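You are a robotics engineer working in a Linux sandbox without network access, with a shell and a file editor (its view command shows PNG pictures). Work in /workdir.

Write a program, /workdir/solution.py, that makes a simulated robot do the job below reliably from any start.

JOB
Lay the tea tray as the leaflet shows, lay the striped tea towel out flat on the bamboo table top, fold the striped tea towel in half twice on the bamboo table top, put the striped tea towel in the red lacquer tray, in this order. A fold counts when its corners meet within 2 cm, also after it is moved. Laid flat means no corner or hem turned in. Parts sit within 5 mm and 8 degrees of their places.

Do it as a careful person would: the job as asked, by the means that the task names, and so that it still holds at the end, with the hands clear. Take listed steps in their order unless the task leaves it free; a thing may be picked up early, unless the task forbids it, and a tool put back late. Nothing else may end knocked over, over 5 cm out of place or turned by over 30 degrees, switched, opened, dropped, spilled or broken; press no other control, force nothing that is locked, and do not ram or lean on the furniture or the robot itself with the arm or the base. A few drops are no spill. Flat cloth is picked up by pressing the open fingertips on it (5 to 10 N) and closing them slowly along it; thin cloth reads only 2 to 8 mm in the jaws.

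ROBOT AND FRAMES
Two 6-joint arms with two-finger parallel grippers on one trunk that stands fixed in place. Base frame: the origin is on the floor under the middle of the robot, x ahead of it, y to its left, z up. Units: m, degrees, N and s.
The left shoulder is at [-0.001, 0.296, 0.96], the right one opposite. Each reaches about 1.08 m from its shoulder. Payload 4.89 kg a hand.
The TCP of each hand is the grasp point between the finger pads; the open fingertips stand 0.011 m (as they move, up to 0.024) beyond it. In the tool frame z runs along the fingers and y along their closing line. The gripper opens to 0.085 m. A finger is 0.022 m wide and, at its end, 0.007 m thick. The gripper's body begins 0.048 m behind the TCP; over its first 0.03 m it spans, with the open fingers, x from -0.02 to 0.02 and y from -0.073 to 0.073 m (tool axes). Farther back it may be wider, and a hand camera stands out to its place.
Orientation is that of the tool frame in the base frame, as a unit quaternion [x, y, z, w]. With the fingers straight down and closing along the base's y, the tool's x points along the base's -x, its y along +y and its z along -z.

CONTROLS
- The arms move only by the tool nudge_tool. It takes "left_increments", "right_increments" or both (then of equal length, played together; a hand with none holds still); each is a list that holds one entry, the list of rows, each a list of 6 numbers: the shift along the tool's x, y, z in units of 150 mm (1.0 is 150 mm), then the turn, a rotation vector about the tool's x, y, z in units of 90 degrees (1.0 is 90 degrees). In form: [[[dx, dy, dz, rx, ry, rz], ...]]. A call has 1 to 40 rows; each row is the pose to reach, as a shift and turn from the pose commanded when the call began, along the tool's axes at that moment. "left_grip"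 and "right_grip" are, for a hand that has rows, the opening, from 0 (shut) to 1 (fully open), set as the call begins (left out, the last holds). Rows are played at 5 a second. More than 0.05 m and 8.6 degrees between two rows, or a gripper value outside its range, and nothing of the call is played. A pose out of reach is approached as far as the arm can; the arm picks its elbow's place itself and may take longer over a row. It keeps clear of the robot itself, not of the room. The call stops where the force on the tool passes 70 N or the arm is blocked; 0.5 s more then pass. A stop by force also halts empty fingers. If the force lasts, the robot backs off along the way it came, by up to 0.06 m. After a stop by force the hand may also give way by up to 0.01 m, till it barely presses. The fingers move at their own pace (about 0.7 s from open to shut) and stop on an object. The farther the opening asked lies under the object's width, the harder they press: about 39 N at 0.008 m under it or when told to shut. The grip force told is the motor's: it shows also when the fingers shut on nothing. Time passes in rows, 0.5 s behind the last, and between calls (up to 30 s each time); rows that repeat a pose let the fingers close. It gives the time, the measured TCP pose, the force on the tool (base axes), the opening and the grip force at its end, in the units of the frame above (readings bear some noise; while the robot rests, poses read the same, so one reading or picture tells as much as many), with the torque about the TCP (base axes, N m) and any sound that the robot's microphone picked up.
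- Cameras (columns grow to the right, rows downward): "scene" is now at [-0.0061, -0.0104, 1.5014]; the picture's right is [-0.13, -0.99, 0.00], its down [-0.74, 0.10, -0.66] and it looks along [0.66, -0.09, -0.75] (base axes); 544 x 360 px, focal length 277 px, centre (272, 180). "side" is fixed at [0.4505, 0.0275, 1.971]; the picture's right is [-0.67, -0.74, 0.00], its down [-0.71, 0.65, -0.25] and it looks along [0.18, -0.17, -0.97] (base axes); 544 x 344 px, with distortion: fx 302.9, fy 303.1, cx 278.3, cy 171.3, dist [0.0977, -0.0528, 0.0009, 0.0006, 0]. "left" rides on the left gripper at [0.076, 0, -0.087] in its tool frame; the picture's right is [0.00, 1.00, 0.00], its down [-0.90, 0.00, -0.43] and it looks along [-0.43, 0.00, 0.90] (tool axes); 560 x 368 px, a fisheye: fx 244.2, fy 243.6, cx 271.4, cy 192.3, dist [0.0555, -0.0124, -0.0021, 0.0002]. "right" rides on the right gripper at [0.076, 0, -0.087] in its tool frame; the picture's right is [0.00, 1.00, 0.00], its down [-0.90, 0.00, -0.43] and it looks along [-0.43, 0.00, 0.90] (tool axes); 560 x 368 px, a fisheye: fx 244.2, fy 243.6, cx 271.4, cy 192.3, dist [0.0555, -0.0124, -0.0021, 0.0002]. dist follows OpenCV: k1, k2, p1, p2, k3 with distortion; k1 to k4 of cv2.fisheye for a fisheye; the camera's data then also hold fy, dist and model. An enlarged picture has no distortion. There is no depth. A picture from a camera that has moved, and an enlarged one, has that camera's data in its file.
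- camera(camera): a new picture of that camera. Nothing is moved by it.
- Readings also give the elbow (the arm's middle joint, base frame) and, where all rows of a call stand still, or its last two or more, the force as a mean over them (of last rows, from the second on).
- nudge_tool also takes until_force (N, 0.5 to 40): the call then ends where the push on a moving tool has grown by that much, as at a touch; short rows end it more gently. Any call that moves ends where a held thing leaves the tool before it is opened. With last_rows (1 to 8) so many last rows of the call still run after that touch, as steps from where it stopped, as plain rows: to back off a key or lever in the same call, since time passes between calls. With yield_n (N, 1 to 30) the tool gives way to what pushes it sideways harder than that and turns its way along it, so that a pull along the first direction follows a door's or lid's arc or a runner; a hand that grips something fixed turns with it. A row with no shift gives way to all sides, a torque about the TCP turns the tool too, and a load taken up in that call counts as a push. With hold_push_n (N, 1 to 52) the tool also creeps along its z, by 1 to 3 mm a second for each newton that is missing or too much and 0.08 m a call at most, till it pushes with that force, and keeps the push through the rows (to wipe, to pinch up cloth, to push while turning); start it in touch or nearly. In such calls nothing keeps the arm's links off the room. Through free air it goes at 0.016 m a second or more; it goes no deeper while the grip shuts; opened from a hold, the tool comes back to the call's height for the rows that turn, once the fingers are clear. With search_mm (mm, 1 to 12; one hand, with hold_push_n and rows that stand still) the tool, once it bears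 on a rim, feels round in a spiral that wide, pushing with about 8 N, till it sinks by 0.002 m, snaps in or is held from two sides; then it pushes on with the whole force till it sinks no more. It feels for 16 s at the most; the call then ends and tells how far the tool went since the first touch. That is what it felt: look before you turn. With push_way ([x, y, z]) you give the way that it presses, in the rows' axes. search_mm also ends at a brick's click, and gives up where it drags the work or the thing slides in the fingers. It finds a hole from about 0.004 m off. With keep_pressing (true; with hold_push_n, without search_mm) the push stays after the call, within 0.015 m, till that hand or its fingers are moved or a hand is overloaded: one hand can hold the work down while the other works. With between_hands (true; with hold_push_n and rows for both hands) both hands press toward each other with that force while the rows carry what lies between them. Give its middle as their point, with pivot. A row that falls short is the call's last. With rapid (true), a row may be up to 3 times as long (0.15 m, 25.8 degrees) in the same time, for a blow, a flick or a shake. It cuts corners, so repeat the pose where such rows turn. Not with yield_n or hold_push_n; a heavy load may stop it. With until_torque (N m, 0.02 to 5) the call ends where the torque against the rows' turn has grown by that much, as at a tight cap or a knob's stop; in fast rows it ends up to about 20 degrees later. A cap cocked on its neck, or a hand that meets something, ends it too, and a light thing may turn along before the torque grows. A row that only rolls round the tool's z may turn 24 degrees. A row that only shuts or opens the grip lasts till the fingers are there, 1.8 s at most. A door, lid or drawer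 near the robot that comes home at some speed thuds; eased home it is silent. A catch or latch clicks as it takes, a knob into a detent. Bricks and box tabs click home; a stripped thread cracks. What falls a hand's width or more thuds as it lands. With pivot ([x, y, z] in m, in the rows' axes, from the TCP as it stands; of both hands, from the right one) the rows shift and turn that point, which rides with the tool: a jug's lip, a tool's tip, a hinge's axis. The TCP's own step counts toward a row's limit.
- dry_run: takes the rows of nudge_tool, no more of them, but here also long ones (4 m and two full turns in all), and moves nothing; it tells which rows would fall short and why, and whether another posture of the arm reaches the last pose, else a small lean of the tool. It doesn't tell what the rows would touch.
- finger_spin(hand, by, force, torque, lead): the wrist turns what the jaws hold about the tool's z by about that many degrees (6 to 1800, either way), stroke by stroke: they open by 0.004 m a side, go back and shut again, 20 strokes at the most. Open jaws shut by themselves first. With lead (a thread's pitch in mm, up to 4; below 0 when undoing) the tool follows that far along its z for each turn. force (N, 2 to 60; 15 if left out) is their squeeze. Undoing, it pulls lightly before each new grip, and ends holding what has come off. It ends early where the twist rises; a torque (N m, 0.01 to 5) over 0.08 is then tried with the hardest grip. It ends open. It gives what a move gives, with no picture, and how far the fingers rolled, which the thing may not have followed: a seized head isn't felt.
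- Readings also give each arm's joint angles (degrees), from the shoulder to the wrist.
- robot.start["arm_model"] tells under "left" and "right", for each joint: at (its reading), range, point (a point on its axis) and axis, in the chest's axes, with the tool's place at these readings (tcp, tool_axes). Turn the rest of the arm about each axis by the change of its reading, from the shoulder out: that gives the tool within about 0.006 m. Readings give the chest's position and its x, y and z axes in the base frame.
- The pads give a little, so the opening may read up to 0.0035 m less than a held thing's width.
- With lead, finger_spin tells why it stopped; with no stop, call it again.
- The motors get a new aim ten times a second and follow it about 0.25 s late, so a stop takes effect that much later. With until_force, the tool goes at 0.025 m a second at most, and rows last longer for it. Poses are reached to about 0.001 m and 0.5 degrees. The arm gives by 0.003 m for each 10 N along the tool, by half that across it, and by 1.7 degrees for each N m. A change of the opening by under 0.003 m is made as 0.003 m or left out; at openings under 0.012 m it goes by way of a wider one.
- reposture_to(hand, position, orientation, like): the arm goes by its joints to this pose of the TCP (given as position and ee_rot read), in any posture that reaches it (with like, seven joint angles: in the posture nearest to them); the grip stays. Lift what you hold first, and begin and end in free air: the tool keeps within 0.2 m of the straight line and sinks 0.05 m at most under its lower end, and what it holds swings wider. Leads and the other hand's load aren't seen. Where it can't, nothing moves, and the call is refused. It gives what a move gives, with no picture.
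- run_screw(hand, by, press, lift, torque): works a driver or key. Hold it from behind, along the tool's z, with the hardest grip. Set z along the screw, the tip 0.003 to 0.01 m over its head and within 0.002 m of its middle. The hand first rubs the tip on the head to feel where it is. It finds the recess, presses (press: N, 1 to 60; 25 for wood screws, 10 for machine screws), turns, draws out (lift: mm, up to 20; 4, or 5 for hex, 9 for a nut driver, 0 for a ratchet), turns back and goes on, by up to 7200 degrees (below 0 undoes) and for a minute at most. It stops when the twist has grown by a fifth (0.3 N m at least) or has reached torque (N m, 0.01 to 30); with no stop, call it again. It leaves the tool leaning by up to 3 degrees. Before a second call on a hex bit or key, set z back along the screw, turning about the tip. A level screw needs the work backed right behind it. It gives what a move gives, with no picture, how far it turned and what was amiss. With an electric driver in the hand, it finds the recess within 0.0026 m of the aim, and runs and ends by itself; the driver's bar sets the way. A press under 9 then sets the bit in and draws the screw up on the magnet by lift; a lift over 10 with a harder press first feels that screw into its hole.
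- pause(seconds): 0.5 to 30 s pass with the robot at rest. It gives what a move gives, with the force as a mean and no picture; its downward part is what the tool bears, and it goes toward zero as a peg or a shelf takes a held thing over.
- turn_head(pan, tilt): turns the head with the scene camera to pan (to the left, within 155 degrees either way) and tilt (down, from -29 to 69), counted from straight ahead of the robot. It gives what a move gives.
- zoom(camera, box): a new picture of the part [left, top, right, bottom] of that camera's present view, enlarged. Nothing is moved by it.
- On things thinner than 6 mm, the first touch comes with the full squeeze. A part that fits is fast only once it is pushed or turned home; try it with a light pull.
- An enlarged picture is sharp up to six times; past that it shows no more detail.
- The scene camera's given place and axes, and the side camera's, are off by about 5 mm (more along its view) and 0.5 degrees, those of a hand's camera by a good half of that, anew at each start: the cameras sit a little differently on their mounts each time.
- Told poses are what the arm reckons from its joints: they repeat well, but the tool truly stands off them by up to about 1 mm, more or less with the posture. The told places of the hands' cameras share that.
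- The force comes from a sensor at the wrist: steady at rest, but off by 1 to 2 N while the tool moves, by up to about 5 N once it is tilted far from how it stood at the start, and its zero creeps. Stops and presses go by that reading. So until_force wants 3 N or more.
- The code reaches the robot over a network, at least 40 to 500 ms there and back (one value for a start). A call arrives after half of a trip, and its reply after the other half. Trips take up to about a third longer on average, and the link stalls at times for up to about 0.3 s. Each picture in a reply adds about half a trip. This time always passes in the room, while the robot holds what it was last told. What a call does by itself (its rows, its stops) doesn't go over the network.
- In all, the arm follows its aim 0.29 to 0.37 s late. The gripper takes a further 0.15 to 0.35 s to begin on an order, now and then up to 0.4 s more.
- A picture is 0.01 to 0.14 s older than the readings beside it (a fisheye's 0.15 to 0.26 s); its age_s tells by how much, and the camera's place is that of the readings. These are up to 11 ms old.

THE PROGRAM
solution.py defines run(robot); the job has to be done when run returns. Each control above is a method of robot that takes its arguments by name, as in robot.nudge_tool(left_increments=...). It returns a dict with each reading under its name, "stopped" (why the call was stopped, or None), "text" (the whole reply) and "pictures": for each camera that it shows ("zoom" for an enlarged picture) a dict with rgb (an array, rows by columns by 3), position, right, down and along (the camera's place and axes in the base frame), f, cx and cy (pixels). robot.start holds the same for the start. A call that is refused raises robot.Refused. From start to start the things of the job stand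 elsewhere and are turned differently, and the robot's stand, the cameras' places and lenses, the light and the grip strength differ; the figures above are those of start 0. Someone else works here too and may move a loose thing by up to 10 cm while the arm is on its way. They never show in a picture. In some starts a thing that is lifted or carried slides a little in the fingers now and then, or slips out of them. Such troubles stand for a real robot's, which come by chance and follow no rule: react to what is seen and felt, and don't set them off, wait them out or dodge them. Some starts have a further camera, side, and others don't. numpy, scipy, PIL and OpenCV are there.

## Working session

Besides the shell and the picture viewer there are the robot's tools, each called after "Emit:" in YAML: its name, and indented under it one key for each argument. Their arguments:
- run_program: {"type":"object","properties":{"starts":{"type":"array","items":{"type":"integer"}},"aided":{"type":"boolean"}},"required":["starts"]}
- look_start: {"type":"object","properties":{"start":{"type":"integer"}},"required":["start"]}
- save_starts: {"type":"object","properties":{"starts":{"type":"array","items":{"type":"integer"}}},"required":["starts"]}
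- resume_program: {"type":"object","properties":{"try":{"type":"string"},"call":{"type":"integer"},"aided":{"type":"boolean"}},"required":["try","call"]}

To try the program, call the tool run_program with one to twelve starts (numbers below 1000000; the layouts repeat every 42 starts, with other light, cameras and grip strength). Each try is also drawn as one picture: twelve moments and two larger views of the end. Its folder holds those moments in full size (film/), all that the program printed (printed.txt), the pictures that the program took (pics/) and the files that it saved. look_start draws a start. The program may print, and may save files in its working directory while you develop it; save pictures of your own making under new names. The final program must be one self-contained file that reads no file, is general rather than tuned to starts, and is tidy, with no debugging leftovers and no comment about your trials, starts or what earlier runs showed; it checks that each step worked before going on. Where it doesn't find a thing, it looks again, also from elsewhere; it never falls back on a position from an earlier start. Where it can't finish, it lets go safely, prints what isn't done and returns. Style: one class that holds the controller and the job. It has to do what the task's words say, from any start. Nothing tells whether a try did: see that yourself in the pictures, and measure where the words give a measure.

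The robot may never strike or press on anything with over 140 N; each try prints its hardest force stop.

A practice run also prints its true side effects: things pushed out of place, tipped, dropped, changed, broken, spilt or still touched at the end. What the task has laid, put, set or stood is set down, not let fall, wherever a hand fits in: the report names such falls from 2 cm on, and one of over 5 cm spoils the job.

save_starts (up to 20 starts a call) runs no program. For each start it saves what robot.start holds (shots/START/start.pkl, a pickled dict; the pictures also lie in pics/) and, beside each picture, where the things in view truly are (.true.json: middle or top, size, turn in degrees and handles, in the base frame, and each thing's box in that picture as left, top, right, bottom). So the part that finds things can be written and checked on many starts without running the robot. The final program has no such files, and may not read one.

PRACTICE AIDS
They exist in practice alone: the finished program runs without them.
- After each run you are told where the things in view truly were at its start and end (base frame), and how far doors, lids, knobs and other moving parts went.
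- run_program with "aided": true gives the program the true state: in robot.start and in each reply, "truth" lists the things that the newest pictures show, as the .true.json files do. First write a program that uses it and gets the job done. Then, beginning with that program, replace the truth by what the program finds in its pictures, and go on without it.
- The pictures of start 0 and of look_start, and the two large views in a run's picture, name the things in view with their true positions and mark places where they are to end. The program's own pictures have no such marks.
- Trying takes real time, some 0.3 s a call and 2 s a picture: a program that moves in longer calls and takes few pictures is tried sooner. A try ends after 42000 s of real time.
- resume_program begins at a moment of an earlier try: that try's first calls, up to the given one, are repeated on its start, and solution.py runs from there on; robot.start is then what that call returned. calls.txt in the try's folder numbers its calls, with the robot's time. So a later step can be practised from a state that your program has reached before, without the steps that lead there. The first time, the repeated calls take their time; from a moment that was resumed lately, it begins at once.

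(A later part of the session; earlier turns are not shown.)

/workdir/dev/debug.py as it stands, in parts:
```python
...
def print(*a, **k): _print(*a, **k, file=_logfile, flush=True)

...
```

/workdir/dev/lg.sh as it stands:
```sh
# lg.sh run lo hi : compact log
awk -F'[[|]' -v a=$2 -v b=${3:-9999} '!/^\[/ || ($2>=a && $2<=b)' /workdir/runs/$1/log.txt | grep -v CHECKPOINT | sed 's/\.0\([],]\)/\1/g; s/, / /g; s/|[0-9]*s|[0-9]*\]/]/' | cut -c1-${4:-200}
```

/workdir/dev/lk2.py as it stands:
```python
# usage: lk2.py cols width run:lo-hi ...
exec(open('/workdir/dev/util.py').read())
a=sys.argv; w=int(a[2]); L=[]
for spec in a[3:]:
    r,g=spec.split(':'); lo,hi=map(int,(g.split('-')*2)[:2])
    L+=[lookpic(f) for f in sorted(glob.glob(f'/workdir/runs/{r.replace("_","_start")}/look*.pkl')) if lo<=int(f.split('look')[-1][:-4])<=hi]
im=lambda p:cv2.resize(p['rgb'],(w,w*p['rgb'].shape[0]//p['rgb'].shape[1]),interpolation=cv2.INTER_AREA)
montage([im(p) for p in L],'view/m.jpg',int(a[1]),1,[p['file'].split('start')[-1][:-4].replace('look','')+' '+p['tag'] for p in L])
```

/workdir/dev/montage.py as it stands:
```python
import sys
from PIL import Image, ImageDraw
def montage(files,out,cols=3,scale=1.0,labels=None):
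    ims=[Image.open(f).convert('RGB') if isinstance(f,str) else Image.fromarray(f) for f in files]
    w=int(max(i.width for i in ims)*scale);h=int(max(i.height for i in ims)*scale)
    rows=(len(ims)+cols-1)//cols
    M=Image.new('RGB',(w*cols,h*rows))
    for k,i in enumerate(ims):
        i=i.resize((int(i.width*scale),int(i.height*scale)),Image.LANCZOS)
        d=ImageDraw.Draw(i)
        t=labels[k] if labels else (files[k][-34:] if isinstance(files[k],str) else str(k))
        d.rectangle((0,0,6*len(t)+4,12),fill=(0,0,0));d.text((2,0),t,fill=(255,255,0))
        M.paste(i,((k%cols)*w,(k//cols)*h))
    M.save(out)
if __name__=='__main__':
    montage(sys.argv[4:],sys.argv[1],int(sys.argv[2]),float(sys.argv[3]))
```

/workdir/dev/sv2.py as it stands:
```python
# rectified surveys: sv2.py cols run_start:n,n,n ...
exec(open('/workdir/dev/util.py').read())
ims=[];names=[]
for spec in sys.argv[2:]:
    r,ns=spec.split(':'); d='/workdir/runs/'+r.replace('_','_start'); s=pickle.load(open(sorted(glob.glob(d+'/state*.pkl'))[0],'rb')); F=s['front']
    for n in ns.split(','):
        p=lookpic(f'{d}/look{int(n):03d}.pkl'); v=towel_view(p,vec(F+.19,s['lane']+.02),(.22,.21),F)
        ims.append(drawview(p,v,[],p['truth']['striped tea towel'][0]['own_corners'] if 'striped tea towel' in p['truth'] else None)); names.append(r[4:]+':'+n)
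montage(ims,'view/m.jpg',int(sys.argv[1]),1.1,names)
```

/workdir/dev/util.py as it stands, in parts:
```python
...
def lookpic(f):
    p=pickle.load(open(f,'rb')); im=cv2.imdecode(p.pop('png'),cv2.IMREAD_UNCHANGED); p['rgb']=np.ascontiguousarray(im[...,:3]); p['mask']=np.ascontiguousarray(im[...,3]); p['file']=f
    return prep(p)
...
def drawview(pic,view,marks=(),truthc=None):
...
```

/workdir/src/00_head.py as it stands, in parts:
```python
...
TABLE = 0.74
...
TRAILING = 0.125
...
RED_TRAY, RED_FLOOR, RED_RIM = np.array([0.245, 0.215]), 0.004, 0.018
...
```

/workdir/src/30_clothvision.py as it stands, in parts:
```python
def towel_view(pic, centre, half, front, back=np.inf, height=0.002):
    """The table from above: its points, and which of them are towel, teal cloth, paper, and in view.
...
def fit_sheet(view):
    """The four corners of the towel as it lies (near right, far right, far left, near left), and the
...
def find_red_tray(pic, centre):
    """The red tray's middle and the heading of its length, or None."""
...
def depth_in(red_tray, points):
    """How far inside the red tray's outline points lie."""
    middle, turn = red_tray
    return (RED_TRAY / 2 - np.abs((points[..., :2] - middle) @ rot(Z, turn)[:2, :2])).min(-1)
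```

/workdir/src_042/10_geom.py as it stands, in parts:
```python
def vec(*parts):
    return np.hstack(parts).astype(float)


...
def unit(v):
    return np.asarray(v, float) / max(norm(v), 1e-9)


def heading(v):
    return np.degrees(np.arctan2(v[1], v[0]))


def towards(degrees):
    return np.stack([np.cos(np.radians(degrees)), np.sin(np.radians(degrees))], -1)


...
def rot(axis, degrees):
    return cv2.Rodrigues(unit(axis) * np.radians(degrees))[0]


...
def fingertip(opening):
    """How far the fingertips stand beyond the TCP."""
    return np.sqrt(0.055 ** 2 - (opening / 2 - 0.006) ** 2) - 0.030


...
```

```bash
cd /workdir && sh dev/lg.sh 044_start1 275 310 230; python3 dev/lk2.py 3 500 044_1:289-307; cat dev/hooks.py
```

```text
[280] TOWEL faces [[-12 536 15] [-16 533 17] [-17 539 24] [-18 534 23]] 0.26 0.764 [0.0041 0.0852]
[280]    tips [[-6 530 6] [47 191 259]] [[-2.7 -1.6 2.6] [0.5 0.4 0.4]]
[283] TOWEL carry [[371 868 26] [370 872 29] [375 871 36] [369 876 34]] 0.26 0.776 [0.0041 0.0852]
[284] TOWEL laid [[371 868 27] [370 871 29] [375 871 36] [368 876 34]] 0.26 0.776 [0.0041 0.0852]
[284]    tips [[364 865 17] [47 191 259]] [[0.5 -1.6 -0.3] [0.9 0.6 0.6]]
[289] TOWEL check2 [[382 877 5] [378 879 13] [387 881 16] [375 882 17]] 0.26 0.765 [0.0221 0.0852]
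[289] SHEET True ([146 182 153 182] 0.0013 [3 3 1 1]) area 1.047
[298] TOWEL check2 [[382 877 5] [379 879 13] [387 881 15] [379 880 16]] 0.26 0.768 [0.0852 0.0852]
[298] SHEET True ([148 181 147 181] 0.0017 [2 7 1 1]) area 1.031
[307] TOWEL check2 [[382 877 5] [379 879 13] [387 881 15] [382 879 16]] 0.26 0.768 [0.0852 0.0852]
[307] SHEET True ([149 181 145 182] 0.0019 [3 6 1 0]) area 1.026
Taking the towel anew: the towel came to lie untidily in the tray.
Taking the towel anew: the towel came to lie untidily in the tray.
Traceback (most recent call last):
  File "solution.py" line 1822 in run
    s.work(); s.log('END')
    ~~~~~~^^
  File "solution.py" line 1685 in work
    step()
    ~~~~^^
  File "solution.py" line 1671 in put_towel_away
    return self.put_in_tray(self.second_fold(self.first_fold(self.spread_towel(lying))))
                                                             ~~~~~~~~~~~~~~~~~^^^^^^^
  File "solution.py" line 1353 in spread_towel
    sheet = lies_as(view TOWEL 0.012 0.035)
  File "solution.py" line 1805 in lies_as
    if time.time()-S.t0>LIMIT and size.prod()>.1: raise KeyError('time')
                                                  ^^^^^^^^^^^^^^^^^^^^^^
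KeyError: 'time'

V={}; LIMIT=4800
trace('lower_part','take_part','set_part_down','locate','inspect_tray','hang_taut','take_ends','lay_doubled','take_short_edge','take_edge','draw_over_edge','lay_flat','stroke_out','take_outermost','put_leaflet_back','put_towel_down','put_in_tray','settle_in_tray','find_red_tray','lay_tea_tray')
_brief=brief
def brief(v): return 'view' if isinstance(v,dict) and 'towel' in v else _brief(v)
def carry(s,*a,**k):
    try: TeaJob.carry(s,*a,**k)
    finally: s.snap('carry')
def pinch(s,p,*a,**k):
    n=s.n
    try: TeaJob.pinch(s,p,*a,**k)
    finally: s.log('pinch',brief(p),'retry' if s.n-n>5+5*k.get('layered',0) else '',[s.opening(h) for h in p])
    if 'layered' in k or 'force' in k: peek(s,'pinched',list(p),.06)
def slip_off(s,hands,by):
    peek(s,'laid',hands,.09); TeaJob.slip_off(s,hands,by)
def survey(s,*a):
    old,s.tag=s.tag,'survey'; v=TeaJob.survey(s,*a); s.tag=old; return v
Dev.carry=carry; Dev.pinch=pinch; Dev.survey=survey; Dev.slip_off=slip_off; _lies=lies_as
def lies_as(view,size,*tol,**k):
    r=fit_sheet(view); ok=_lies(view,size,*tol,**k); S.cloth('check%d'%round(np.log2(TOWEL.prod()/size.prod())))
    S.log('SHEET',ok is not None,r and (np.round(1000*norm(r[0]-np.roll(r[0],-1,0))).tolist(),brief(r[1]),np.round(1000*norm(outline(view)[0]-r[0][:,None]).min(1)).tolist()),'area %.3f'%(view['towel'].sum()*VIEW_STEP**2/size.prod())); checkpoint(S)
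    if time.time()-S.t0>LIMIT and size.prod()>.1: raise KeyError('time')
    return ok
def peek(s,tag,hands=('right',),r=.07):
    old,s.tag=s.tag,tag
    for h in hands: s.look(h,s.tip(h),r)
    s.tag=old; s.cloth(tag); s.log('   tips',[np.round(1000*(s.tip(h)-(s.front,s.wall,TABLE))).tolist() for h in HANDS],[s.now[h+'_force'] for h in HANDS])
def meet(s,tag):
    c=np.array(s.truth['striped tea towel'][0]['own_corners']); d=norm(c[:,None]-c)[np.triu_indices(4,1)]
    s.log('MEET',tag,np.round(1000*d).astype(int).tolist())
def scoop(s,c):
    try: TeaJob.scoop(s,c)
    finally: peek(s,'faces',list(c),.06)
Dev.scoop=scoop
```

View /workdir/view/m.jpg

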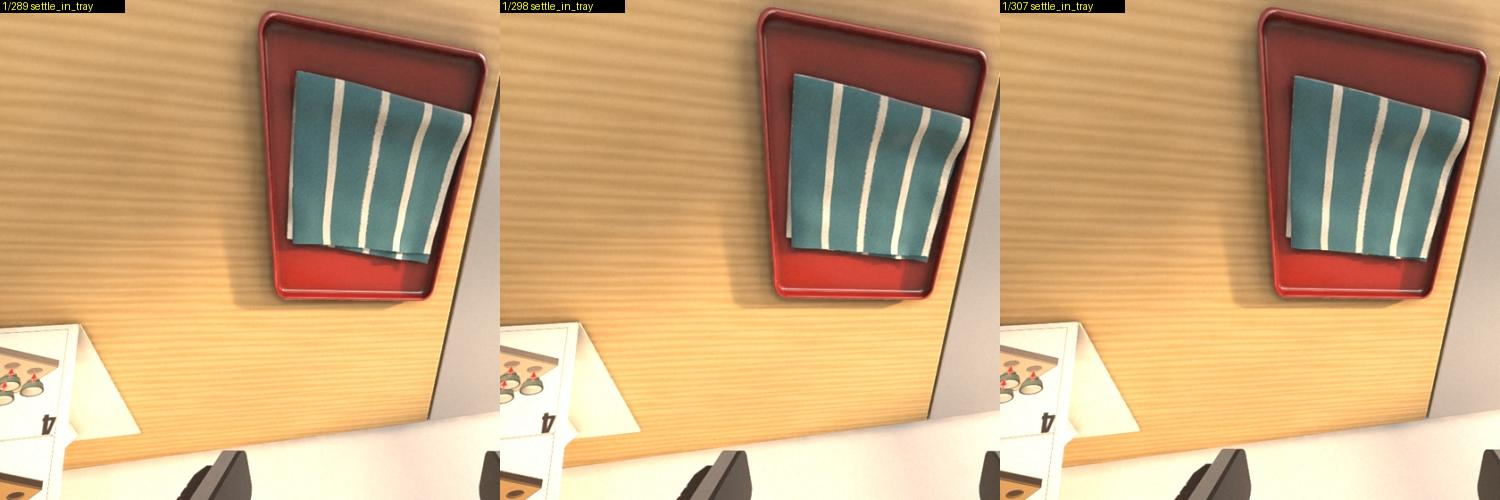

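```bash
cd /workdir && cat dev/util.py dev/debug.py dev/lk2.py; cat dev/e9.py
```

```text
import glob, json, pickle, sys
sys.path.insert(0,'/workdir/dev')
from montage import montage
from PIL import Image
for f in sorted(glob.glob('/workdir/src/[0-3]*.py')): exec(compile(open(f).read(),f,'exec'))
np.set_printoptions(precision=4, suppress=True, linewidth=200)
def truth(i):
    T={}
    for f in glob.glob(f'/workdir/shots/{i}/pics/*.true.json'):
        for t in json.load(open(f))['things']: T[t['name'],tuple(t.get('centre',t.get('top')))]=t
    return list(T.values())
def prep(pic):
    pic['tone']=(pic['rgb'].astype(np.float32)+1)/wood_colour(pic['rgb'],pic['mask']); return pic
def startpic(i,h):
    st=pickle.load(open(f'/workdir/shots/{i}/start.pkl','rb')); pic=st['pictures'][h]
    pic['mask']=unhidden(pic,np.array(st[h+'_position'])+finger_blocks(st[h+'_gripper_width'])@Rotation.from_quat(st[h+'_ee_rot']).as_matrix().T) if h!='scene' else np.ones(pic['rgb'].shape[:2],np.uint8)
    return prep(pic)
def filepic(f):
    pic={k:(np.array(v) if isinstance(v,list) else v) for k,v in json.load(open(f.replace('.png','.json'))).items()}
    pic['rgb']=np.array(Image.open(f).convert('RGB')); pic['mask']=np.ones(pic['rgb'].shape[:2],np.uint8)
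    return prep(pic)
def disp(tone,seen=None):
    im=np.clip(tone*np.array([190,150,95]),0,255).astype(np.uint8)
    if seen is not None: im[~seen]=im[~seen]//2+np.array([60,0,60],np.uint8)
    return im
def flip(im): return np.ascontiguousarray(im[::-1,::-1])
def lookpic(f):
    p=pickle.load(open(f,'rb')); im=cv2.imdecode(p.pop('png'),cv2.IMREAD_UNCHANGED); p['rgb']=np.ascontiguousarray(im[...,:3]); p['mask']=np.ascontiguousarray(im[...,3]); p['file']=f
    return prep(p)
def looks(pat,tag=None):
    out=[]
    for f in sorted(glob.glob(f'/workdir/runs/{pat}/**/look*.pkl',recursive=True)):
        p=lookpic(f)
        if tag is None or p['tag']==tag: out.append(p)
    return out
def drawview(pic,view,marks=(),truthc=None):
    tone,seen=sample(pic,view['points']); im=np.ascontiguousarray(disp(tone,seen)); o=view['points'][0,0,:2]
    px=lambda p:tuple(np.round((np.asarray(p)[:2]-o)/VIEW_STEP).astype(int)[::-1].tolist())
    im[view['towel']&~grown(view['towel'],-1)]=(255,255,0)
    tips=find_tips(view)
    for t,d,f in tips: cv2.line(im,px(t),px(t+.026*d),(255,0,0) if f<1 else (0,0,255),1)
    for c in truthc if truthc is not None else []: cv2.circle(im,px(c),3,(255,0,255),1)
    for m in marks: cv2.circle(im,px(m),2,(0,255,0),-1)
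    im=flip(im)
    for t,d,f in tips:
        u=px(t); cv2.putText(im,'%.1f'%f,(im.shape[1]-u[0]+3,im.shape[0]-u[1]),0,.35,(0,0,0),1)
    return im


import time, pickle, traceback
np.set_printoptions(precision=4, suppress=True, linewidth=200)
class Dev(TeaJob):
    def __init__(s, robot):
        s.t0 = time.time(); s.n = 0; s.truth = {}; s.tag = ''
        s.note(robot.start)
        super().__init__(robot)
    def note(s, r):
        names = {t['name'] for t in r.get('truth', [])}
        for n in names: s.truth[n] = [t for t in r['truth'] if t['name'] == n]
    def call(s, name, **kw):
        r = super().call(name, **kw); s.n += 1; s.note(r)
        if r.get('stopped') and 'as much as was asked' not in r['stopped']: s.log('STOP', r['stopped'])
        for k in r:
            if 'sound' in k or 'heard' in k or 'short' in k: s.log(k, r[k])
        return r
    def log(s, *a): print(f"[{s.n}|{s.now['time_s']:.0f}s|{time.time()-s.t0:.0f}]", *a)
    def look(s, hand, *a, **k): return s.keep(super().look(hand, *a, **k), hand)
    def look_ahead(self, at, radius):
        """An enlarged picture of a spot from the head's camera."""
        wide = self.first["pictures"]["scene"]
        size = np.array(wide["rgb"].shape[1::-1])
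        half = wide["f"] * radius / norm(at - wide["position"])
        middle = np.clip(project(wide, at), half, size - half)
        pic = self.call("zoom", camera="scene", box=[int(v) for v in vec(middle - half, middle + half)])["pictures"]["zoom"]
        ahead = [b for h in HANDS for b in self.arm_blocks(h) if ((b - pic["position"]) @ pic["along"]).min() > 0.02]
        pic["mask"] = unhidden(pic, ahead)
        pic["tone"] = (pic["rgb"].astype(np.float32) + 1) / wood_colour(pic["rgb"], pic["mask"])
        return self.keep(pic,'scene')

    def gap(s):
        B=[np.vstack([arm_balls(s.arm[h],s.joints(h)),np.c_[s.frame(h)[0]+hand_hull(s.opening(h))@s.frame(h)[1].T,np.zeros(len(hand_hull(0)))]]) for h in HANDS]
        return (norm(B[0][:,None,:3]-B[1][None,:,:3])-B[0][:,3:]-B[1][:,3]).min()
    def play(s, rows, grip=None, **o):
        r=super().play(rows,grip,**o)
        for h,p in rows.items():
            e=norm(s.at(h)[:3]-p[-1][:3])
            if e>.008 and not o: s.log('SHORT',h,brief(p[-1]),brief(s.at(h)),[(k,v) for k,v in s.now.items() if 'reach' in k],s.joints(h).round())
        if s.gap()<.015: s.log('GAP',s.gap())
        return r
    def cloth(s,tag):
        t=s.truth.get('striped tea towel')
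        if t: s.log('TOWEL',tag,np.round((np.array(t[0]['own_corners'])-(s.front,s.wall,TABLE))*1000).astype(int).tolist(),t[0]['lies_open'],t[0]['top_z'],[s.opening(h) for h in HANDS])
    def snap(s,tag,z=.82):
        old,s.tag=s.tag,'snap'; s.look_ahead(vec(s.front+.17,s.wall+.5,z),.36); s.tag=old; s.cloth(tag)
    def keep(s, pic, hand):
        d = {k: v for k, v in pic.items() if k not in ('tone','rgb','mask')}
        d.update(png=cv2.imencode('.png',np.dstack([pic['rgb'],pic['mask']]))[1], truth=dict(s.truth), hand=hand, tag=s.tag, now={k:v for k,v in s.now.items() if k not in('pictures','truth')})
        pickle.dump(d, open(f'look{s.n:03d}.pkl', 'wb'))
        return pic

def brief(v):
    if isinstance(v, dict): return 'pic' if 'rgb' in v else {k: brief(x) for k, x in v.items()}
    if isinstance(v, np.ndarray): return v.round(4).tolist() if v.size <= 12 else f'arr{v.shape}'
    if isinstance(v, (list, tuple)): return [brief(x) for x in v[:8]]
    if isinstance(v, (float, np.floating)): return round(float(v), 4)
    if isinstance(v, np.bool_): return bool(v)
    return v
def trace(*names):
    for name in names:
        def wrapit(name=name):
            f = getattr(TeaJob, name)
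            def g(s, *a, **k):
                old, s.tag = s.tag, name
                r = f(s, *a, **k); s.tag = old
                s.log(name, brief(a), '->', brief(r)); return r
            setattr(Dev, name, g)
        wrapit()
def tracef(*names):
    for name in names:
        def wrapit(name=name):
            f = globals()[name]
            def g(*a, **k):
                r = f(*a, **k); print('   ', name, brief(a), '->', brief(r)); return r
            globals()[name] = g
        wrapit()
_logfile = open('log.txt', 'w')
_print = print
def print(*a, **k): _print(*a, **k, file=_logfile, flush=True)

import base64, zlib, types
def checkpoint(s, name=''):
    d = {k: v for k, v in s.__dict__.items() if k not in ('robot', 'first', 'now', 't0')}
    pickle.dump(d, open(f'state{s.n:03d}.pkl', 'wb')); s.log('CHECKPOINT', s.n, name)
def resumed(robot):
    first, state = pickle.loads(zlib.decompress(base64.b64decode(BLOB)))
    s = Dev(types.SimpleNamespace(start=first)); s.robot = robot; s.__dict__.update(state)
    s.call('pause', seconds=0.5)
    return s
# usage: lk2.py cols width run:lo-hi ...
exec(open('/workdir/dev/util.py').read())
a=sys.argv; w=int(a[2]); L=[]
for spec in a[3:]:
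    r,g=spec.split(':'); lo,hi=map(int,(g.split('-')*2)[:2])
    L+=[lookpic(f) for f in sorted(glob.glob(f'/workdir/runs/{r.replace("_","_start")}/look*.pkl')) if lo<=int(f.split('look')[-1][:-4])<=hi]
im=lambda p:cv2.resize(p['rgb'],(w,w*p['rgb'].shape[0]//p['rgb'].shape[1]),interpolation=cv2.INTER_AREA)
montage([im(p) for p in L],'view/m.jpg',int(a[1]),1,[p['file'].split('start')[-1][:-4].replace('look','')+' '+p['tag'] for p in L])
def run(robot):
    global S
    s=S=Dev(robot)
    try:
        s.work(); s.log('END')
        if time.time()-s.t0<2400:
            s.put_in_tray(s.second_fold(s.first_fold(s.spread_towel('folded')))); s.log('END')
    except Exception: print(traceback.format_exc())
```

```bash
cd /workdir && cat > dev/t43.py <<'EOF'
# towel in the tray, in the tray's axes
exec(open('/workdir/dev/util.py').read())
import re
ims=[];lab=[]
for d in sorted(glob.glob(f'/workdir/runs/{sys.argv[1]}*')):
    for f in sorted(glob.glob(d+'/look*.pkl')):
        p=pickle.load(open(f,'rb'))
        if p['tag']!='settle_in_tray': continue
        p=lookpic(f); t=[v for k,v in p['truth'].items() if 'red' in k][0][0]
        c=np.array(t.get('centre',t.get('top')))[:2]
        rt=find_red_tray(p,c)
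        v=towel_view(p,c,0.2,0,height=RED_FLOOR+.004); s=fit_sheet(v)
        if rt is None or s is None: print(f,rt,s); continue
        loc=(s[0]-rt[0])@rot(Z,rt[1])[:2,:2]
        print(f[14:],'tray',c,np.round(rt[0]-c,4),round(rt[1],1),'sheet',np.round(1000*loc).astype(int).tolist(),'mid',np.round(1000*loc.mean(0)),'spin %.1f'%(heading(loc[2:].sum(0)-loc[:2].sum(0))-90),'depth',np.round(1000*depth_in(rt,s[0])))
        ims.append(drawview(p,v)); lab.append(f[14:])
montage(ims,'/workdir/view/m.jpg',5,1,lab)
EOF
python3 dev/t43.py 04
```

```text
042_start3/look245.pkl tray [0.546 0.131] [-0.0009 -0.0006] 1.6 sheet [[-88, -82], [59, -86], [68, 94], [-83, 99]] mid [-11.   6.] spin -2.2 depth [26. 22. 14.  9.]
044_start1/look289.pkl tray [0.742 0.211] [-0.0014  0.0026] -4.5 sheet [[-92, -76], [53, -89], [74, 92], [-79, 105]] mid [-11.   8.] spin -5.3 depth [30. 19. 16.  2.]
044_start1/look298.pkl tray [0.742 0.211] [-0.0016  0.0012] -4.6 sheet [[-87, -77], [61, -89], [73, 90], [-74, 105]] mid [-7.  7.] spin -4.1 depth [30. 18. 17.  3.]
044_start1/look307.pkl tray [0.742 0.211] [-0.0017  0.0008] -4.4 sheet [[-86, -77], [62, -89], [72, 91], [-72, 104]] mid [-6.  7.] spin -3.7 depth [30. 18. 17.  4.]
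044_start1/look482.pkl tray [0.742 0.211] [-0.0011  0.001 ] -4.5 sheet [[-88, -68], [60, -89], [78, 89], [-73, 108]] mid [-6. 10.] spin -5.4 depth [35. 18. 19. -1.]
044_start1/look491.pkl tray [0.742 0.211] [-0.0013  0.0015] -4.5 sheet [[-85, -72], [63, -92], [78, 89], [-69, 108]] mid [-3.  8.] spin -5.0 depth [36. 16. 19. -0.]
044_start1/look500.pkl tray [0.742 0.211] [-0.0011  0.0011] -4.5 sheet [[-83, -71], [65, -93], [78, 89], [-68, 107]] mid [-2.  8.] spin -4.6 depth [36. 15. 19.  0.]
044_start14/look327.pkl tray [0.759 0.112] [-0.0015 -0.0001] -3.1 sheet [[-85, -71], [62, -91], [81, 92], [-66, 107]] mid [-2.  9.] spin -6.0 depth [36. 16. 16.  1.]
044_start14/look336.pkl tray [0.759 0.112] [-0.0017  0.    ] -3.0 sheet [[-83, -72], [64, -92], [80, 90], [-66, 108]] mid [-1.  9.] spin -5.2 depth [36. 16. 17. -0.]
044_start14/look345.pkl tray [0.759 0.112] [-0.0012  0.0004] -3.1 sheet [[-82, -72], [65, -92], [81, 90], [-65, 107]] mid [-0.  8.] spin -5.1 depth [35. 15. 17.  0.]
044_start17/look490.pkl tray [0.793 0.146] [-0.002  -0.0014] -11.9 sheet [[-65, -92], [83, -89], [76, 94], [-69, 90]] mid [6. 1.] spin 1.9 depth [16. 18. 13. 18.]
044_start20/look228.pkl tray [0.641 0.124] [ 0.0001 -0.0025] -7.8 sheet [[-71, -95], [74, -92], [81, 85], [-72, 83]] mid [ 3. -5.] spin -1.0 depth [13. 15. 23. 25.]
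044_start22/look450.pkl tray [0.731 0.19 ] [-0.0002 -0.0003] -13.7 sheet [[-70, -68], [59, -91], [90, 100], [-49, 109]] mid [ 7. 13.] spin -8.1 depth [40. 17.  7. -2.]
044_start24/look231.pkl tray [0.529 0.182] [ 0.0004 -0.0007] 3.0 sheet [[-78, -81], [69, -85], [81, 89], [-71, 100]] mid [0. 6.] spin -2.9 depth [27. 22. 18.  7.]
044_start24/look437.pkl tray [0.529 0.182] [ 0.0005 -0.0005] 3.1 sheet [[-66, -90], [82, -90], [73, 92], [-76, 89]] mid [3. 0.] spin 2.9 depth [18. 17. 16. 18.]
044_start5/look260.pkl tray [0.781 0.077] [-0.0012 -0.0019] -19.3 sheet [[-71, -86], [78, -91], [81, 90], [-65, 92]] mid [6. 1.] spin -1.4 depth [21. 16. 17. 16.]
```

View /workdir/view/m.jpg

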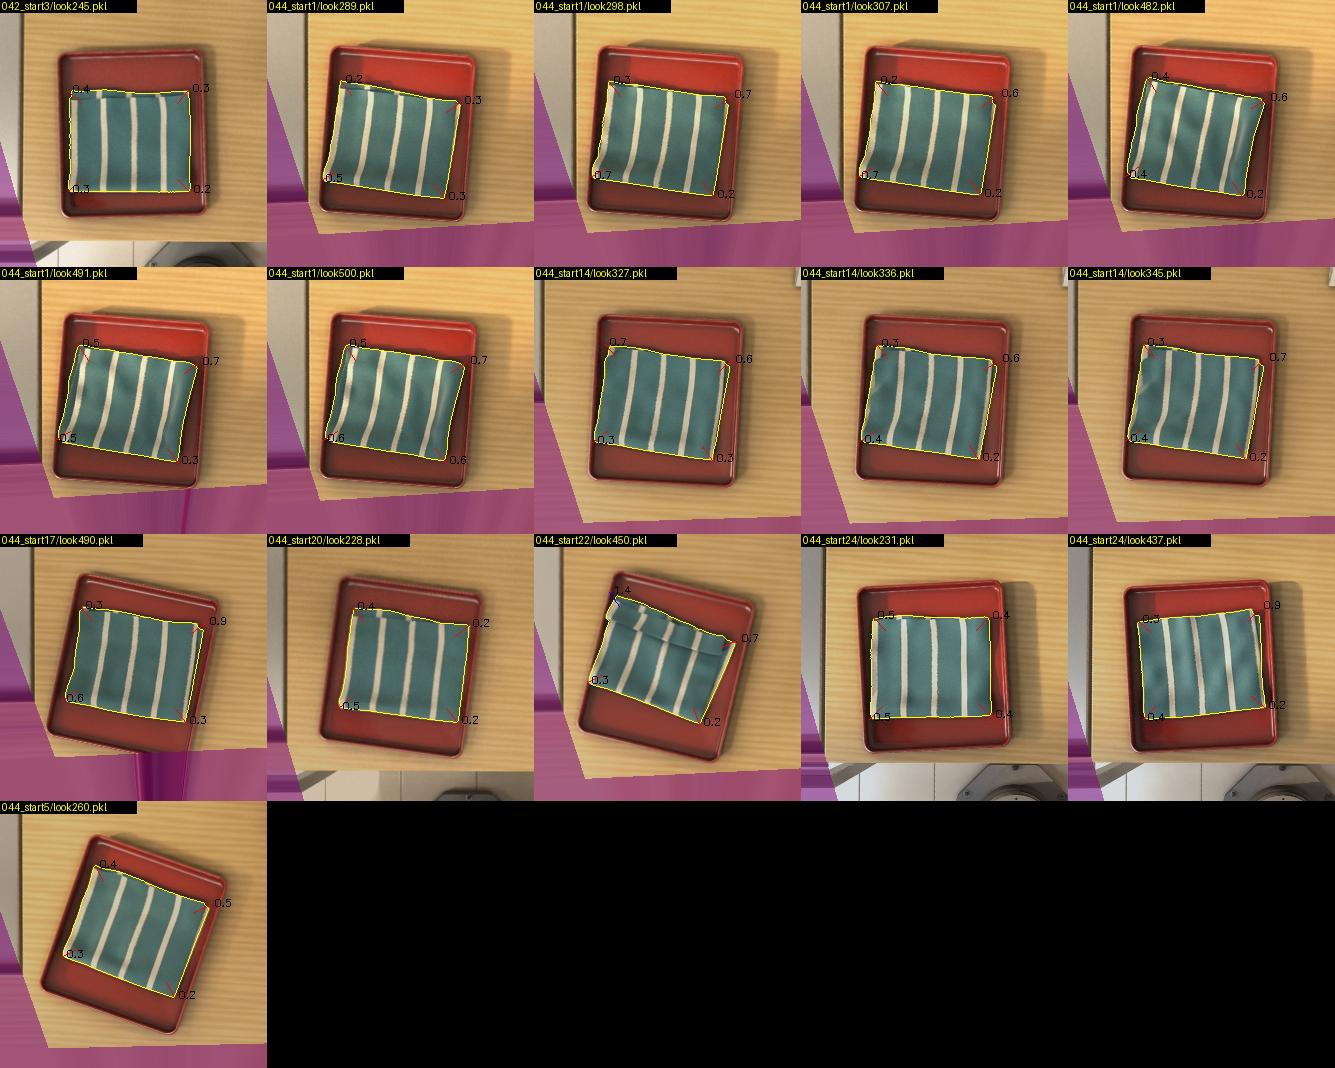

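```bash
cd /workdir && grep -h "find_red_tray" runs/044_start{1,14,17,20,22,24,5}/log.txt | awk '!s[$4$5]++' | head -20; cat > dev/t44.py <<'EOF'
exec(open('/workdir/dev/util.py').read())
def model(start,middle,turn,head,goal=(0.05,0.069,0.013),run=.24):
    goal = vec(middle, TABLE) + rot(Z, turn) @ goal
    way = vec(towards(head + turn), 0)
    track = [start, start + (0.03, 0.055, 0.01), np.maximum(goal - run * way, start + (0.03, 0.075, 0.027)), goal - 0.07 * way + 0.022 * Z, goal]
    axle = start[:2] + TRAILING * towards(-40)
    for spot in np.vstack([np.linspace(a, b, 7)[1:] for a, b in zip(track, track[1:])]):
        axle = spot[:2] + TRAILING * unit(axle - spot[:2])
    return heading(spot[:2]-axle)-turn, np.round(1000*(np.array(track)-start)[:,:2]).astype(int).tolist()
for st,n,spin in [(1,280,-5.3),(14,318,-6),(17,481,1.9),(20,219,-1),(22,441,-8.1),(24,222,-2.9),(24,428,2.9),(5,251,-1.4)]:
    L=[p for p in (pickle.load(open(f,'rb')) for f in sorted(glob.glob(f'/workdir/runs/044_start{st}/look*.pkl')) if abs(int(f[-7:-4])-n)<4) if p['tag']=='faces']
    S=pickle.load(open([f for f in sorted(glob.glob(f'/workdir/runs/044_start{st}/state*.pkl')) if int(f[-7:-4])>n][0],'rb'))
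    now=L[0]['now']; R=Rotation.from_quat(now['left_ee_rot']).as_matrix(); start=np.array(now['left_position'])+R[:,2]*fingertip(0)
    m,t=S['red_tray']
    print(st,spin,round(t),'%.1f'%model(start,m,t,43)[0],[round(model(start,m,t,h)[0],1) for h in (30,36,50,56)],model(start,m,t,43)[1])
EOF
python3 dev/t44.py
```

```text
[95|186s|348] find_red_tray [] -> [[0.7416, 0.2127], -4.5378]
[273|609s|2336] find_red_tray [] -> [[0.7412, 0.2125], -4.5288]
[316|709s|2729] find_red_tray [] -> [[0.7417, 0.2123], -4.4556]
[466|1082s|4347] find_red_tray [] -> [[0.7418, 0.2123], -4.548]
[95|201s|356] find_red_tray [] -> [[0.7578, 0.1122], -3.0665]
[311|751s|3046] find_red_tray [] -> [[0.758, 0.1122], -3.2705]
[354|850s|3456] find_red_tray [] -> [[0.7583, 0.1121], -3.0665]
[107|260s|459] find_red_tray [] -> [[0.7914, 0.145], -12.0223]
[344|960s|3647] find_red_tray [] -> [[0.7913, 0.1449], -12.0115]
[474|1333s|5113] find_red_tray [] -> [[0.7915, 0.1449], -11.9761]
[91|189s|338] find_red_tray [] -> [[0.6411, 0.1213], -7.7652]
[212|487s|1802] find_red_tray [] -> [[0.6414, 0.121], -7.8153]
[97|227s|405] find_red_tray [] -> [[0.7312, 0.1904], -13.6005]
[227|576s|1983] find_red_tray [] -> [[0.7315, 0.1904], -13.6713]
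[236|598s|2040] find_red_tray [] -> [[0.7319, 0.1904], -13.8407]
[434|1135s|4355] find_red_tray [] -> [[0.7318, 0.1903], -13.6713]
[95|220s|378] find_red_tray [] -> [[0.5293, 0.182], 3.0665]
[422|1100s|4544] find_red_tray [] -> [[0.529, 0.1818], 3.0665]
[113|239s|443] find_red_tray [] -> [[0.7802, 0.0748], -19.3232]
[244|565s|2038] find_red_tray [] -> [[0.7801, 0.0748], -19.3589]
1 -5.3 -5 46.8 [np.float64(37.8), np.float64(42.0), np.float64(51.5), np.float64(55.6)] [[0, 0], [30, 55], [181, 185], [314, 291], [369, 334]]
14 -6 -3 47.6 [np.float64(38.8), np.float64(42.9), np.float64(52.3), np.float64(56.1)] [[0, 0], [30, 55], [150, 156], [281, 265], [335, 310]]
17 1.9 -12 50.9 [np.float64(41.7), np.float64(46.0), np.float64(55.7), np.float64(59.8)] [[0, 0], [30, 55], [120, 202], [266, 290], [326, 326]]
20 -1 -8 55.4 [np.float64(48.6), np.float64(51.9), np.float64(60.0), np.float64(63.9)] [[0, 0], [30, 55], [30, 178], [166, 276], [223, 316]]
22 -8.1 -14 49.7 [np.float64(40.4), np.float64(44.7), np.float64(54.5), np.float64(58.6)] [[0, 0], [30, 55], [159, 215], [307, 299], [368, 333]]
24 -2.9 3 53.0 [np.float64(47.1), np.float64(49.9), np.float64(57.6), np.float64(61.3)] [[0, 0], [30, 55], [32, 154], [150, 276], [198, 327]]
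24 2.9 3 53.1 [np.float64(47.3), np.float64(50.0), np.float64(57.7), np.float64(61.4)] [[0, 0], [30, 55], [31, 151], [149, 273], [198, 324]]
5 -1.4 -19 53.4 [np.float64(44.0), np.float64(48.4), np.float64(58.2), np.float64(62.3)] [[0, 0], [30, 55], [101, 216], [257, 284], [321, 312]]
```

```bash
cd /workdir; grep -n "STOP" runs/044_start21/log.txt | cut -c1-250; sh dev/lg.sh 044_start21 318 340 260; sed -n '326,334p' runs/044_start21/calls.txt | cut -c1-300
```

```text
3:[21|42s|79] STOP stopped in row 7 (right hand): the held thing left the tool; the commanded pose is now the measured one
24:[97|218s|393] STOP stopped in row 9 (right hand): the held thing left the tool; the commanded pose is now the measured one
105:[301|719s|2171] STOP stopped in row 5 (left hand): the held thing left the tool; the commanded pose is now the measured one
122:[332|803s|2559] STOP stopped in row 1 (right hand): the force on the tool passed its limit at 90 N (the readings are from after the stop); the commanded pose is now the measured one
155:[382|936s|3159] STOP stopped in row 4 (right hand): the force on the tool passed its limit at 70 N (the readings are from after the stop); the commanded pose is now the measured one
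184:[425|1051s|3685] STOP stopped in row 1 (right hand): the force on the tool passed its limit at 84 N (the readings are from after the stop); the commanded pose is now the measured one
Taking the towel anew: a hand was stopped at the table's edge.
[318] pinch {'right': [0.3489 -0.1946 0.7673 -45 -14.1421 14.1421]}  [0.0043]
[318] take_outermost ['view' 135 0.035] -> right
[326] put_towel_down [] -> None
[328] TOWEL check0 [[0 366 1] [240 442 2] [333 515 4] [190 422 3]] 0.41 0.782 [0.0496 0.0853]
[328] SHEET False ([199 225 195 354] 0.0364 [23 6 56 25]) area 0.418
[332] STOP stopped in row 1 (right hand): the force on the tool passed its limit at 90 N (the readings are from after the stop); the commanded pose is now the measured one
[332] pinch {'left': [0.6398 -0.1884 0.7665 -154.199 -9.0031 -4.3525] 'right': [0.3812 -0.3434 0.7665 18.1693 9.5014 3.1183]}  [0.0025 0.0077]
[332] take_ends ['view'] -> True
[334] TOWEL carry [[243 335 318] [282 517 100] [267 669 343] [256 453 124]] 0.22 1.09 [0.0025 0.0077]
[336] TOWEL carry [[237 287 314] [269 523 143] [267 730 344] [262 468 157]] 0.14 1.086 [0.0025 0.0077]
[336] hang_taut [[0.6032 -0.1783 1.0578] 0.4335 {'left': -90 'right': 90}] -> 0.3916
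[338] TOWEL carry [[38 195 12] [235 433 3] [69 634 41] [220 377 8]] 0.39 0.783 [0.0025 0.0077]
[340] lay_doubled [] -> None
Traceback (most recent call last):
  File "solution.py" line 1822 in run
    s.work(); s.log('END')
    ~~~~~~^^
  File "solution.py" line 1685 in work
    step()
    ~~~~^^
  File "solution.py" line 1671 in put_towel_away
    return self.put_in_tray(self.second_fold(self.first_fold(self.spread_towel(lying))))
                                                             ~~~~~~~~~~~~~~~~~^^^^^^^
  File "solution.py" line 1353 in spread_towel
    sheet = lies_as(view TOWEL 0.012 0.035)
  File "solution.py" line 1805 in lies_as
    if time.time()-S.t0>LIMIT and size.prod()>.1: raise KeyError('time')
                                                  ^^^^^^^^^^^^^^^^^^^^^^
KeyError: 'time'

326 787.0 s nudge_tool
327 790.0 s nudge_tool
328 790.1 s zoom
329 797.6 s nudge_tool
330 799.2 s nudge_tool
331 800.9 s nudge_tool
332 803.4 s nudge_tool
333 807.3 s nudge_tool
334 807.4 s zoom
```

```bash
cd /workdir && grep -n -E "^\[(382|425)\|" runs/044_start21/log.txt | cut -c1-250; grep -H "passed its limit" runs/0[34]*/log.txt | cut -c1-160; grep -h "pinch {" runs/044_start21/log.txt | cut -c1-220
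```

```text
155:[382|936s|3159] STOP stopped in row 4 (right hand): the force on the tool passed its limit at 70 N (the readings are from after the stop); the commanded pose is now the measured one
156:[382|936s|3159] pinch {'left': [0.5763, -0.319, 0.7649, -60.8173, 0.0, -0.0], 'right': [0.3981, -0.4195, 0.7665, 58.8004, 5.1802, 8.5537]}  [0.0019, 0.0031]
157:[382|936s|3159] take_short_edge ['view'] -> {'left': -0.0, 'right': 119.6177}
184:[425|1051s|3685] STOP stopped in row 1 (right hand): the force on the tool passed its limit at 84 N (the readings are from after the stop); the commanded pose is now the measured one
185:[425|1051s|3685] pinch {'left': [0.6139, -0.2097, 0.7665, -127.5842, -6.0993, -7.9246], 'right': [0.3701, -0.3407, 0.7665, 51.366, 6.2434, 7.8115]}  [0.0025, 0.0031]
186:[425|1051s|3685] take_ends ['view'] -> True
runs/044_start21/log.txt:[332|803s|2559] STOP stopped in row 1 (right hand): the force on the tool passed its limit at 90 N (the readings are from after the sto
runs/044_start21/log.txt:[382|936s|3159] STOP stopped in row 4 (right hand): the force on the tool passed its limit at 70 N (the readings are from after the sto
runs/044_start21/log.txt:[425|1051s|3685] STOP stopped in row 1 (right hand): the force on the tool passed its limit at 84 N (the readings are from after the st
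[193|442s|1063] pinch {'left': [0.643, -0.1135, 0.7665, -121.0346, -5.1556, -8.5686], 'right': [0.5423, -0.2584, 0.7665, 81.3647, 1.5014, 9.8866]}  [0.0015, 0.0037]
[208|482s|1283] pinch {'right': [0.6285, -0.0794, 0.7649, 94.2488, -0.0, 0.0], 'left': [0.3934, -0.1169, 0.7665, -35.7522, 8.1155, -5.8428]}  [0.0053, 0.0043]
[233|549s|1581] pinch {'left': [0.5438, -0.1002, 0.7658, -93.096, -0.0, -0.0], 'right': [0.5302, -0.3526, 0.7658, 86.904, 0.0, 0.0]}  [0.0025, 0.0019]
[311|743s|2279] pinch {'right': [0.454, -0.1978, 0.7649, 45.0, 0.0, 0.0]}  [0.0028]
[318|764s|2377] pinch {'right': [0.3489, -0.1946, 0.7673, -45.0, -14.1421, 14.1421]}  [0.0043]
[332|803s|2559] pinch {'left': [0.6398, -0.1884, 0.7665, -154.199, -9.0031, -4.3525], 'right': [0.3812, -0.3434, 0.7665, 18.1693, 9.5014, 3.1183]}  [0.0025, 0.0077]
[347|846s|2742] pinch {'right': [0.5376, -0.2391, 0.7649, 46.6455, 0.0, 0.0], 'left': [0.4094, -0.0599, 0.7665, 90.532, -0.0929, 9.9996]}  [0.0028, 0.0025]
[367|898s|2985] pinch {'left': [0.377, -0.21, 0.7665, -39.3413, 7.7338, -6.3394], 'right': [0.681, -0.3624, 0.7649, 135.6247, -0.0, 0.0]} retry [0.0056, 0.0019]
[382|936s|3159] pinch {'left': [0.5763, -0.319, 0.7649, -60.8173, 0.0, -0.0], 'right': [0.3981, -0.4195, 0.7665, 58.8004, 5.1802, 8.5537]}  [0.0019, 0.0031]
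[397|979s|3387] pinch {'left': [0.6811, -0.1365, 0.7665, -143.9156, 8.0815, 5.8898], 'right': [0.4052, -0.315, 0.7665, 51.9522, 6.1632, 7.875]}  [0.0025, 0.0043]
[412|1016s|3550] pinch {'right': [0.577, -0.2233, 0.7649, 30.0, 0.0, 0.0]}  [0.0019]
[425|1051s|3685] pinch {'left': [0.6139, -0.2097, 0.7665, -127.5842, -6.0993, -7.9246], 'right': [0.3701, -0.3407, 0.7665, 51.366, 6.2434, 7.8115]}  [0.0025, 0.0031]
[440|1089s|3835] pinch {'left': [0.5748, -0.1133, 0.7665, -125.7093, -5.8367, -8.1199], 'right': [0.4154, -0.3947, 0.7665, 65.307, 4.1776, 9.0856]}  [0.0019, 0.0037]
[455|1131s|4034] pinch {'left': [0.532, -0.2775, 0.7649, -34.7182, 0.0, -0.0], 'right': [0.3915, -0.4872, 0.7665, 76.0153, 2.4166, 9.7036]}  [0.0053, 0.0053]
[470|1173s|4263] pinch {'left': [0.4697, -0.084, 0.7665, -40.04, 7.656, -6.4332], 'right': [0.6841, -0.3762, 0.7665, 114.2598, -4.1088, 9.1169]}  [0.0031, 0.0043]
[485|1215s|4501] pinch {'left': [0.5475, -0.3752, 0.7665, -49.9115, 6.4397, -7.6505], 'right': [0.4019, -0.4873, 0.7665, 73.2691, 2.8788, 9.5767]}  [0.0031, 0.0043]
[500|1258s|4722] pinch {'left': [0.3744, -0.1851, 0.7665, -43.3565, 7.271, -6.8654], 'right': [0.7025, -0.3235, 0.7673, 162.5828, 19.083, -5.9866]}  [0.0019, 0.0028]
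```

```bash
cd /workdir; sh dev/lg.sh 044_start30 150 212 200 | grep -v -E "File|~~|\^\^|^ " ; python3 dev/sv2.py 4 044_30:161,176,185,194
```

```text
[151] TOWEL carry [[-10 595 3] [304 585 3] [298 291 1] [-17 303 5]] 0.88 0.772 [0.0024 0.0024]
[158] lay_flat [{'left': -90 'right': 90.0}] -> None
[161] TOWEL check0 [[28 596 1] [383 585 3] [377 292 1] [27 303 7]] 1.0 0.748 [0 0.0848]
[161] SHEET True ([353 291 357 295] 0.0014 [3 3 0 2]) area 0.994
[165] pinch {'left': [0.6419 -0.0116 0.7658 -90.3992 -0 -0] 'right': [0.6401 -0.2648 0.7658 89.6008 0 0]}  [0.0024 0.0024]
[167] TOWEL carry [[-50 598 36] [-50 587 34] [-47 295 38] [-55 303 35]] 0.08 0.951 [0.0024 0.0024]
[169] TOWEL carry [[38 599 1] [36 592 1] [39 296 5] [39 303 8]] 0.5 0.762 [0.0024 0.0024]
[171] TOWEL laid [[38 599 1] [36 592 1] [39 296 5] [39 303 8]] 0.5 0.762 [0.0024 0.0024]
[171]    tips [[200 575 10] [199 324 10]] [[-0.7 1.2 0.9] [0.1 -0.4 1.4]]
[176] TOWEL check1 [[38 598 1] [36 592 1] [39 296 5] [39 303 8]] 0.52 0.749 [0.0224 0.0848]
[176] SHEET True ([177 294 178 306] 0.0024 [5 0 0 5]) area 1.021
[185] TOWEL check1 [[308 596 1] [301 597 1] [9 570 5] [16 571 8]] 0.52 0.749 [0.0851 0.0848]
[185] SHEET True ([295 175 306 177] 0.0021 [0 1 5 5]) area 1.015
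[194] TOWEL check1 [[278 592 2] [281 588 1] [-13 571 1] [28 553 5]] 0.51 0.77 [0.0851 0.0848]
[194] SHEET True ([299 178 291 176] 0.0096 [1 2 2 4]) area 0.999
[203] TOWEL check1 [[277 592 2] [280 588 1] [-15 566 -3] [25 550 8]] 0.51 0.759 [0.0851 0.0848]
[203] SHEET True ([299 178 292 176] 0.0101 [2 1 2 3]) area 0.999
[212] TOWEL check1 [[276 592 2] [279 588 1] [-16 565 -4] [24 549 8]] 0.51 0.758 [0.0851 0.0848]
[212] SHEET True ([299 178 291 176] 0.0099 [2 1 2 4]) area 0.999
Taking the towel anew: the towel would not come to lie at the table's edge.
[212] put_towel_down [] -> None
Traceback (most recent call last):
KeyError: 'time'
```

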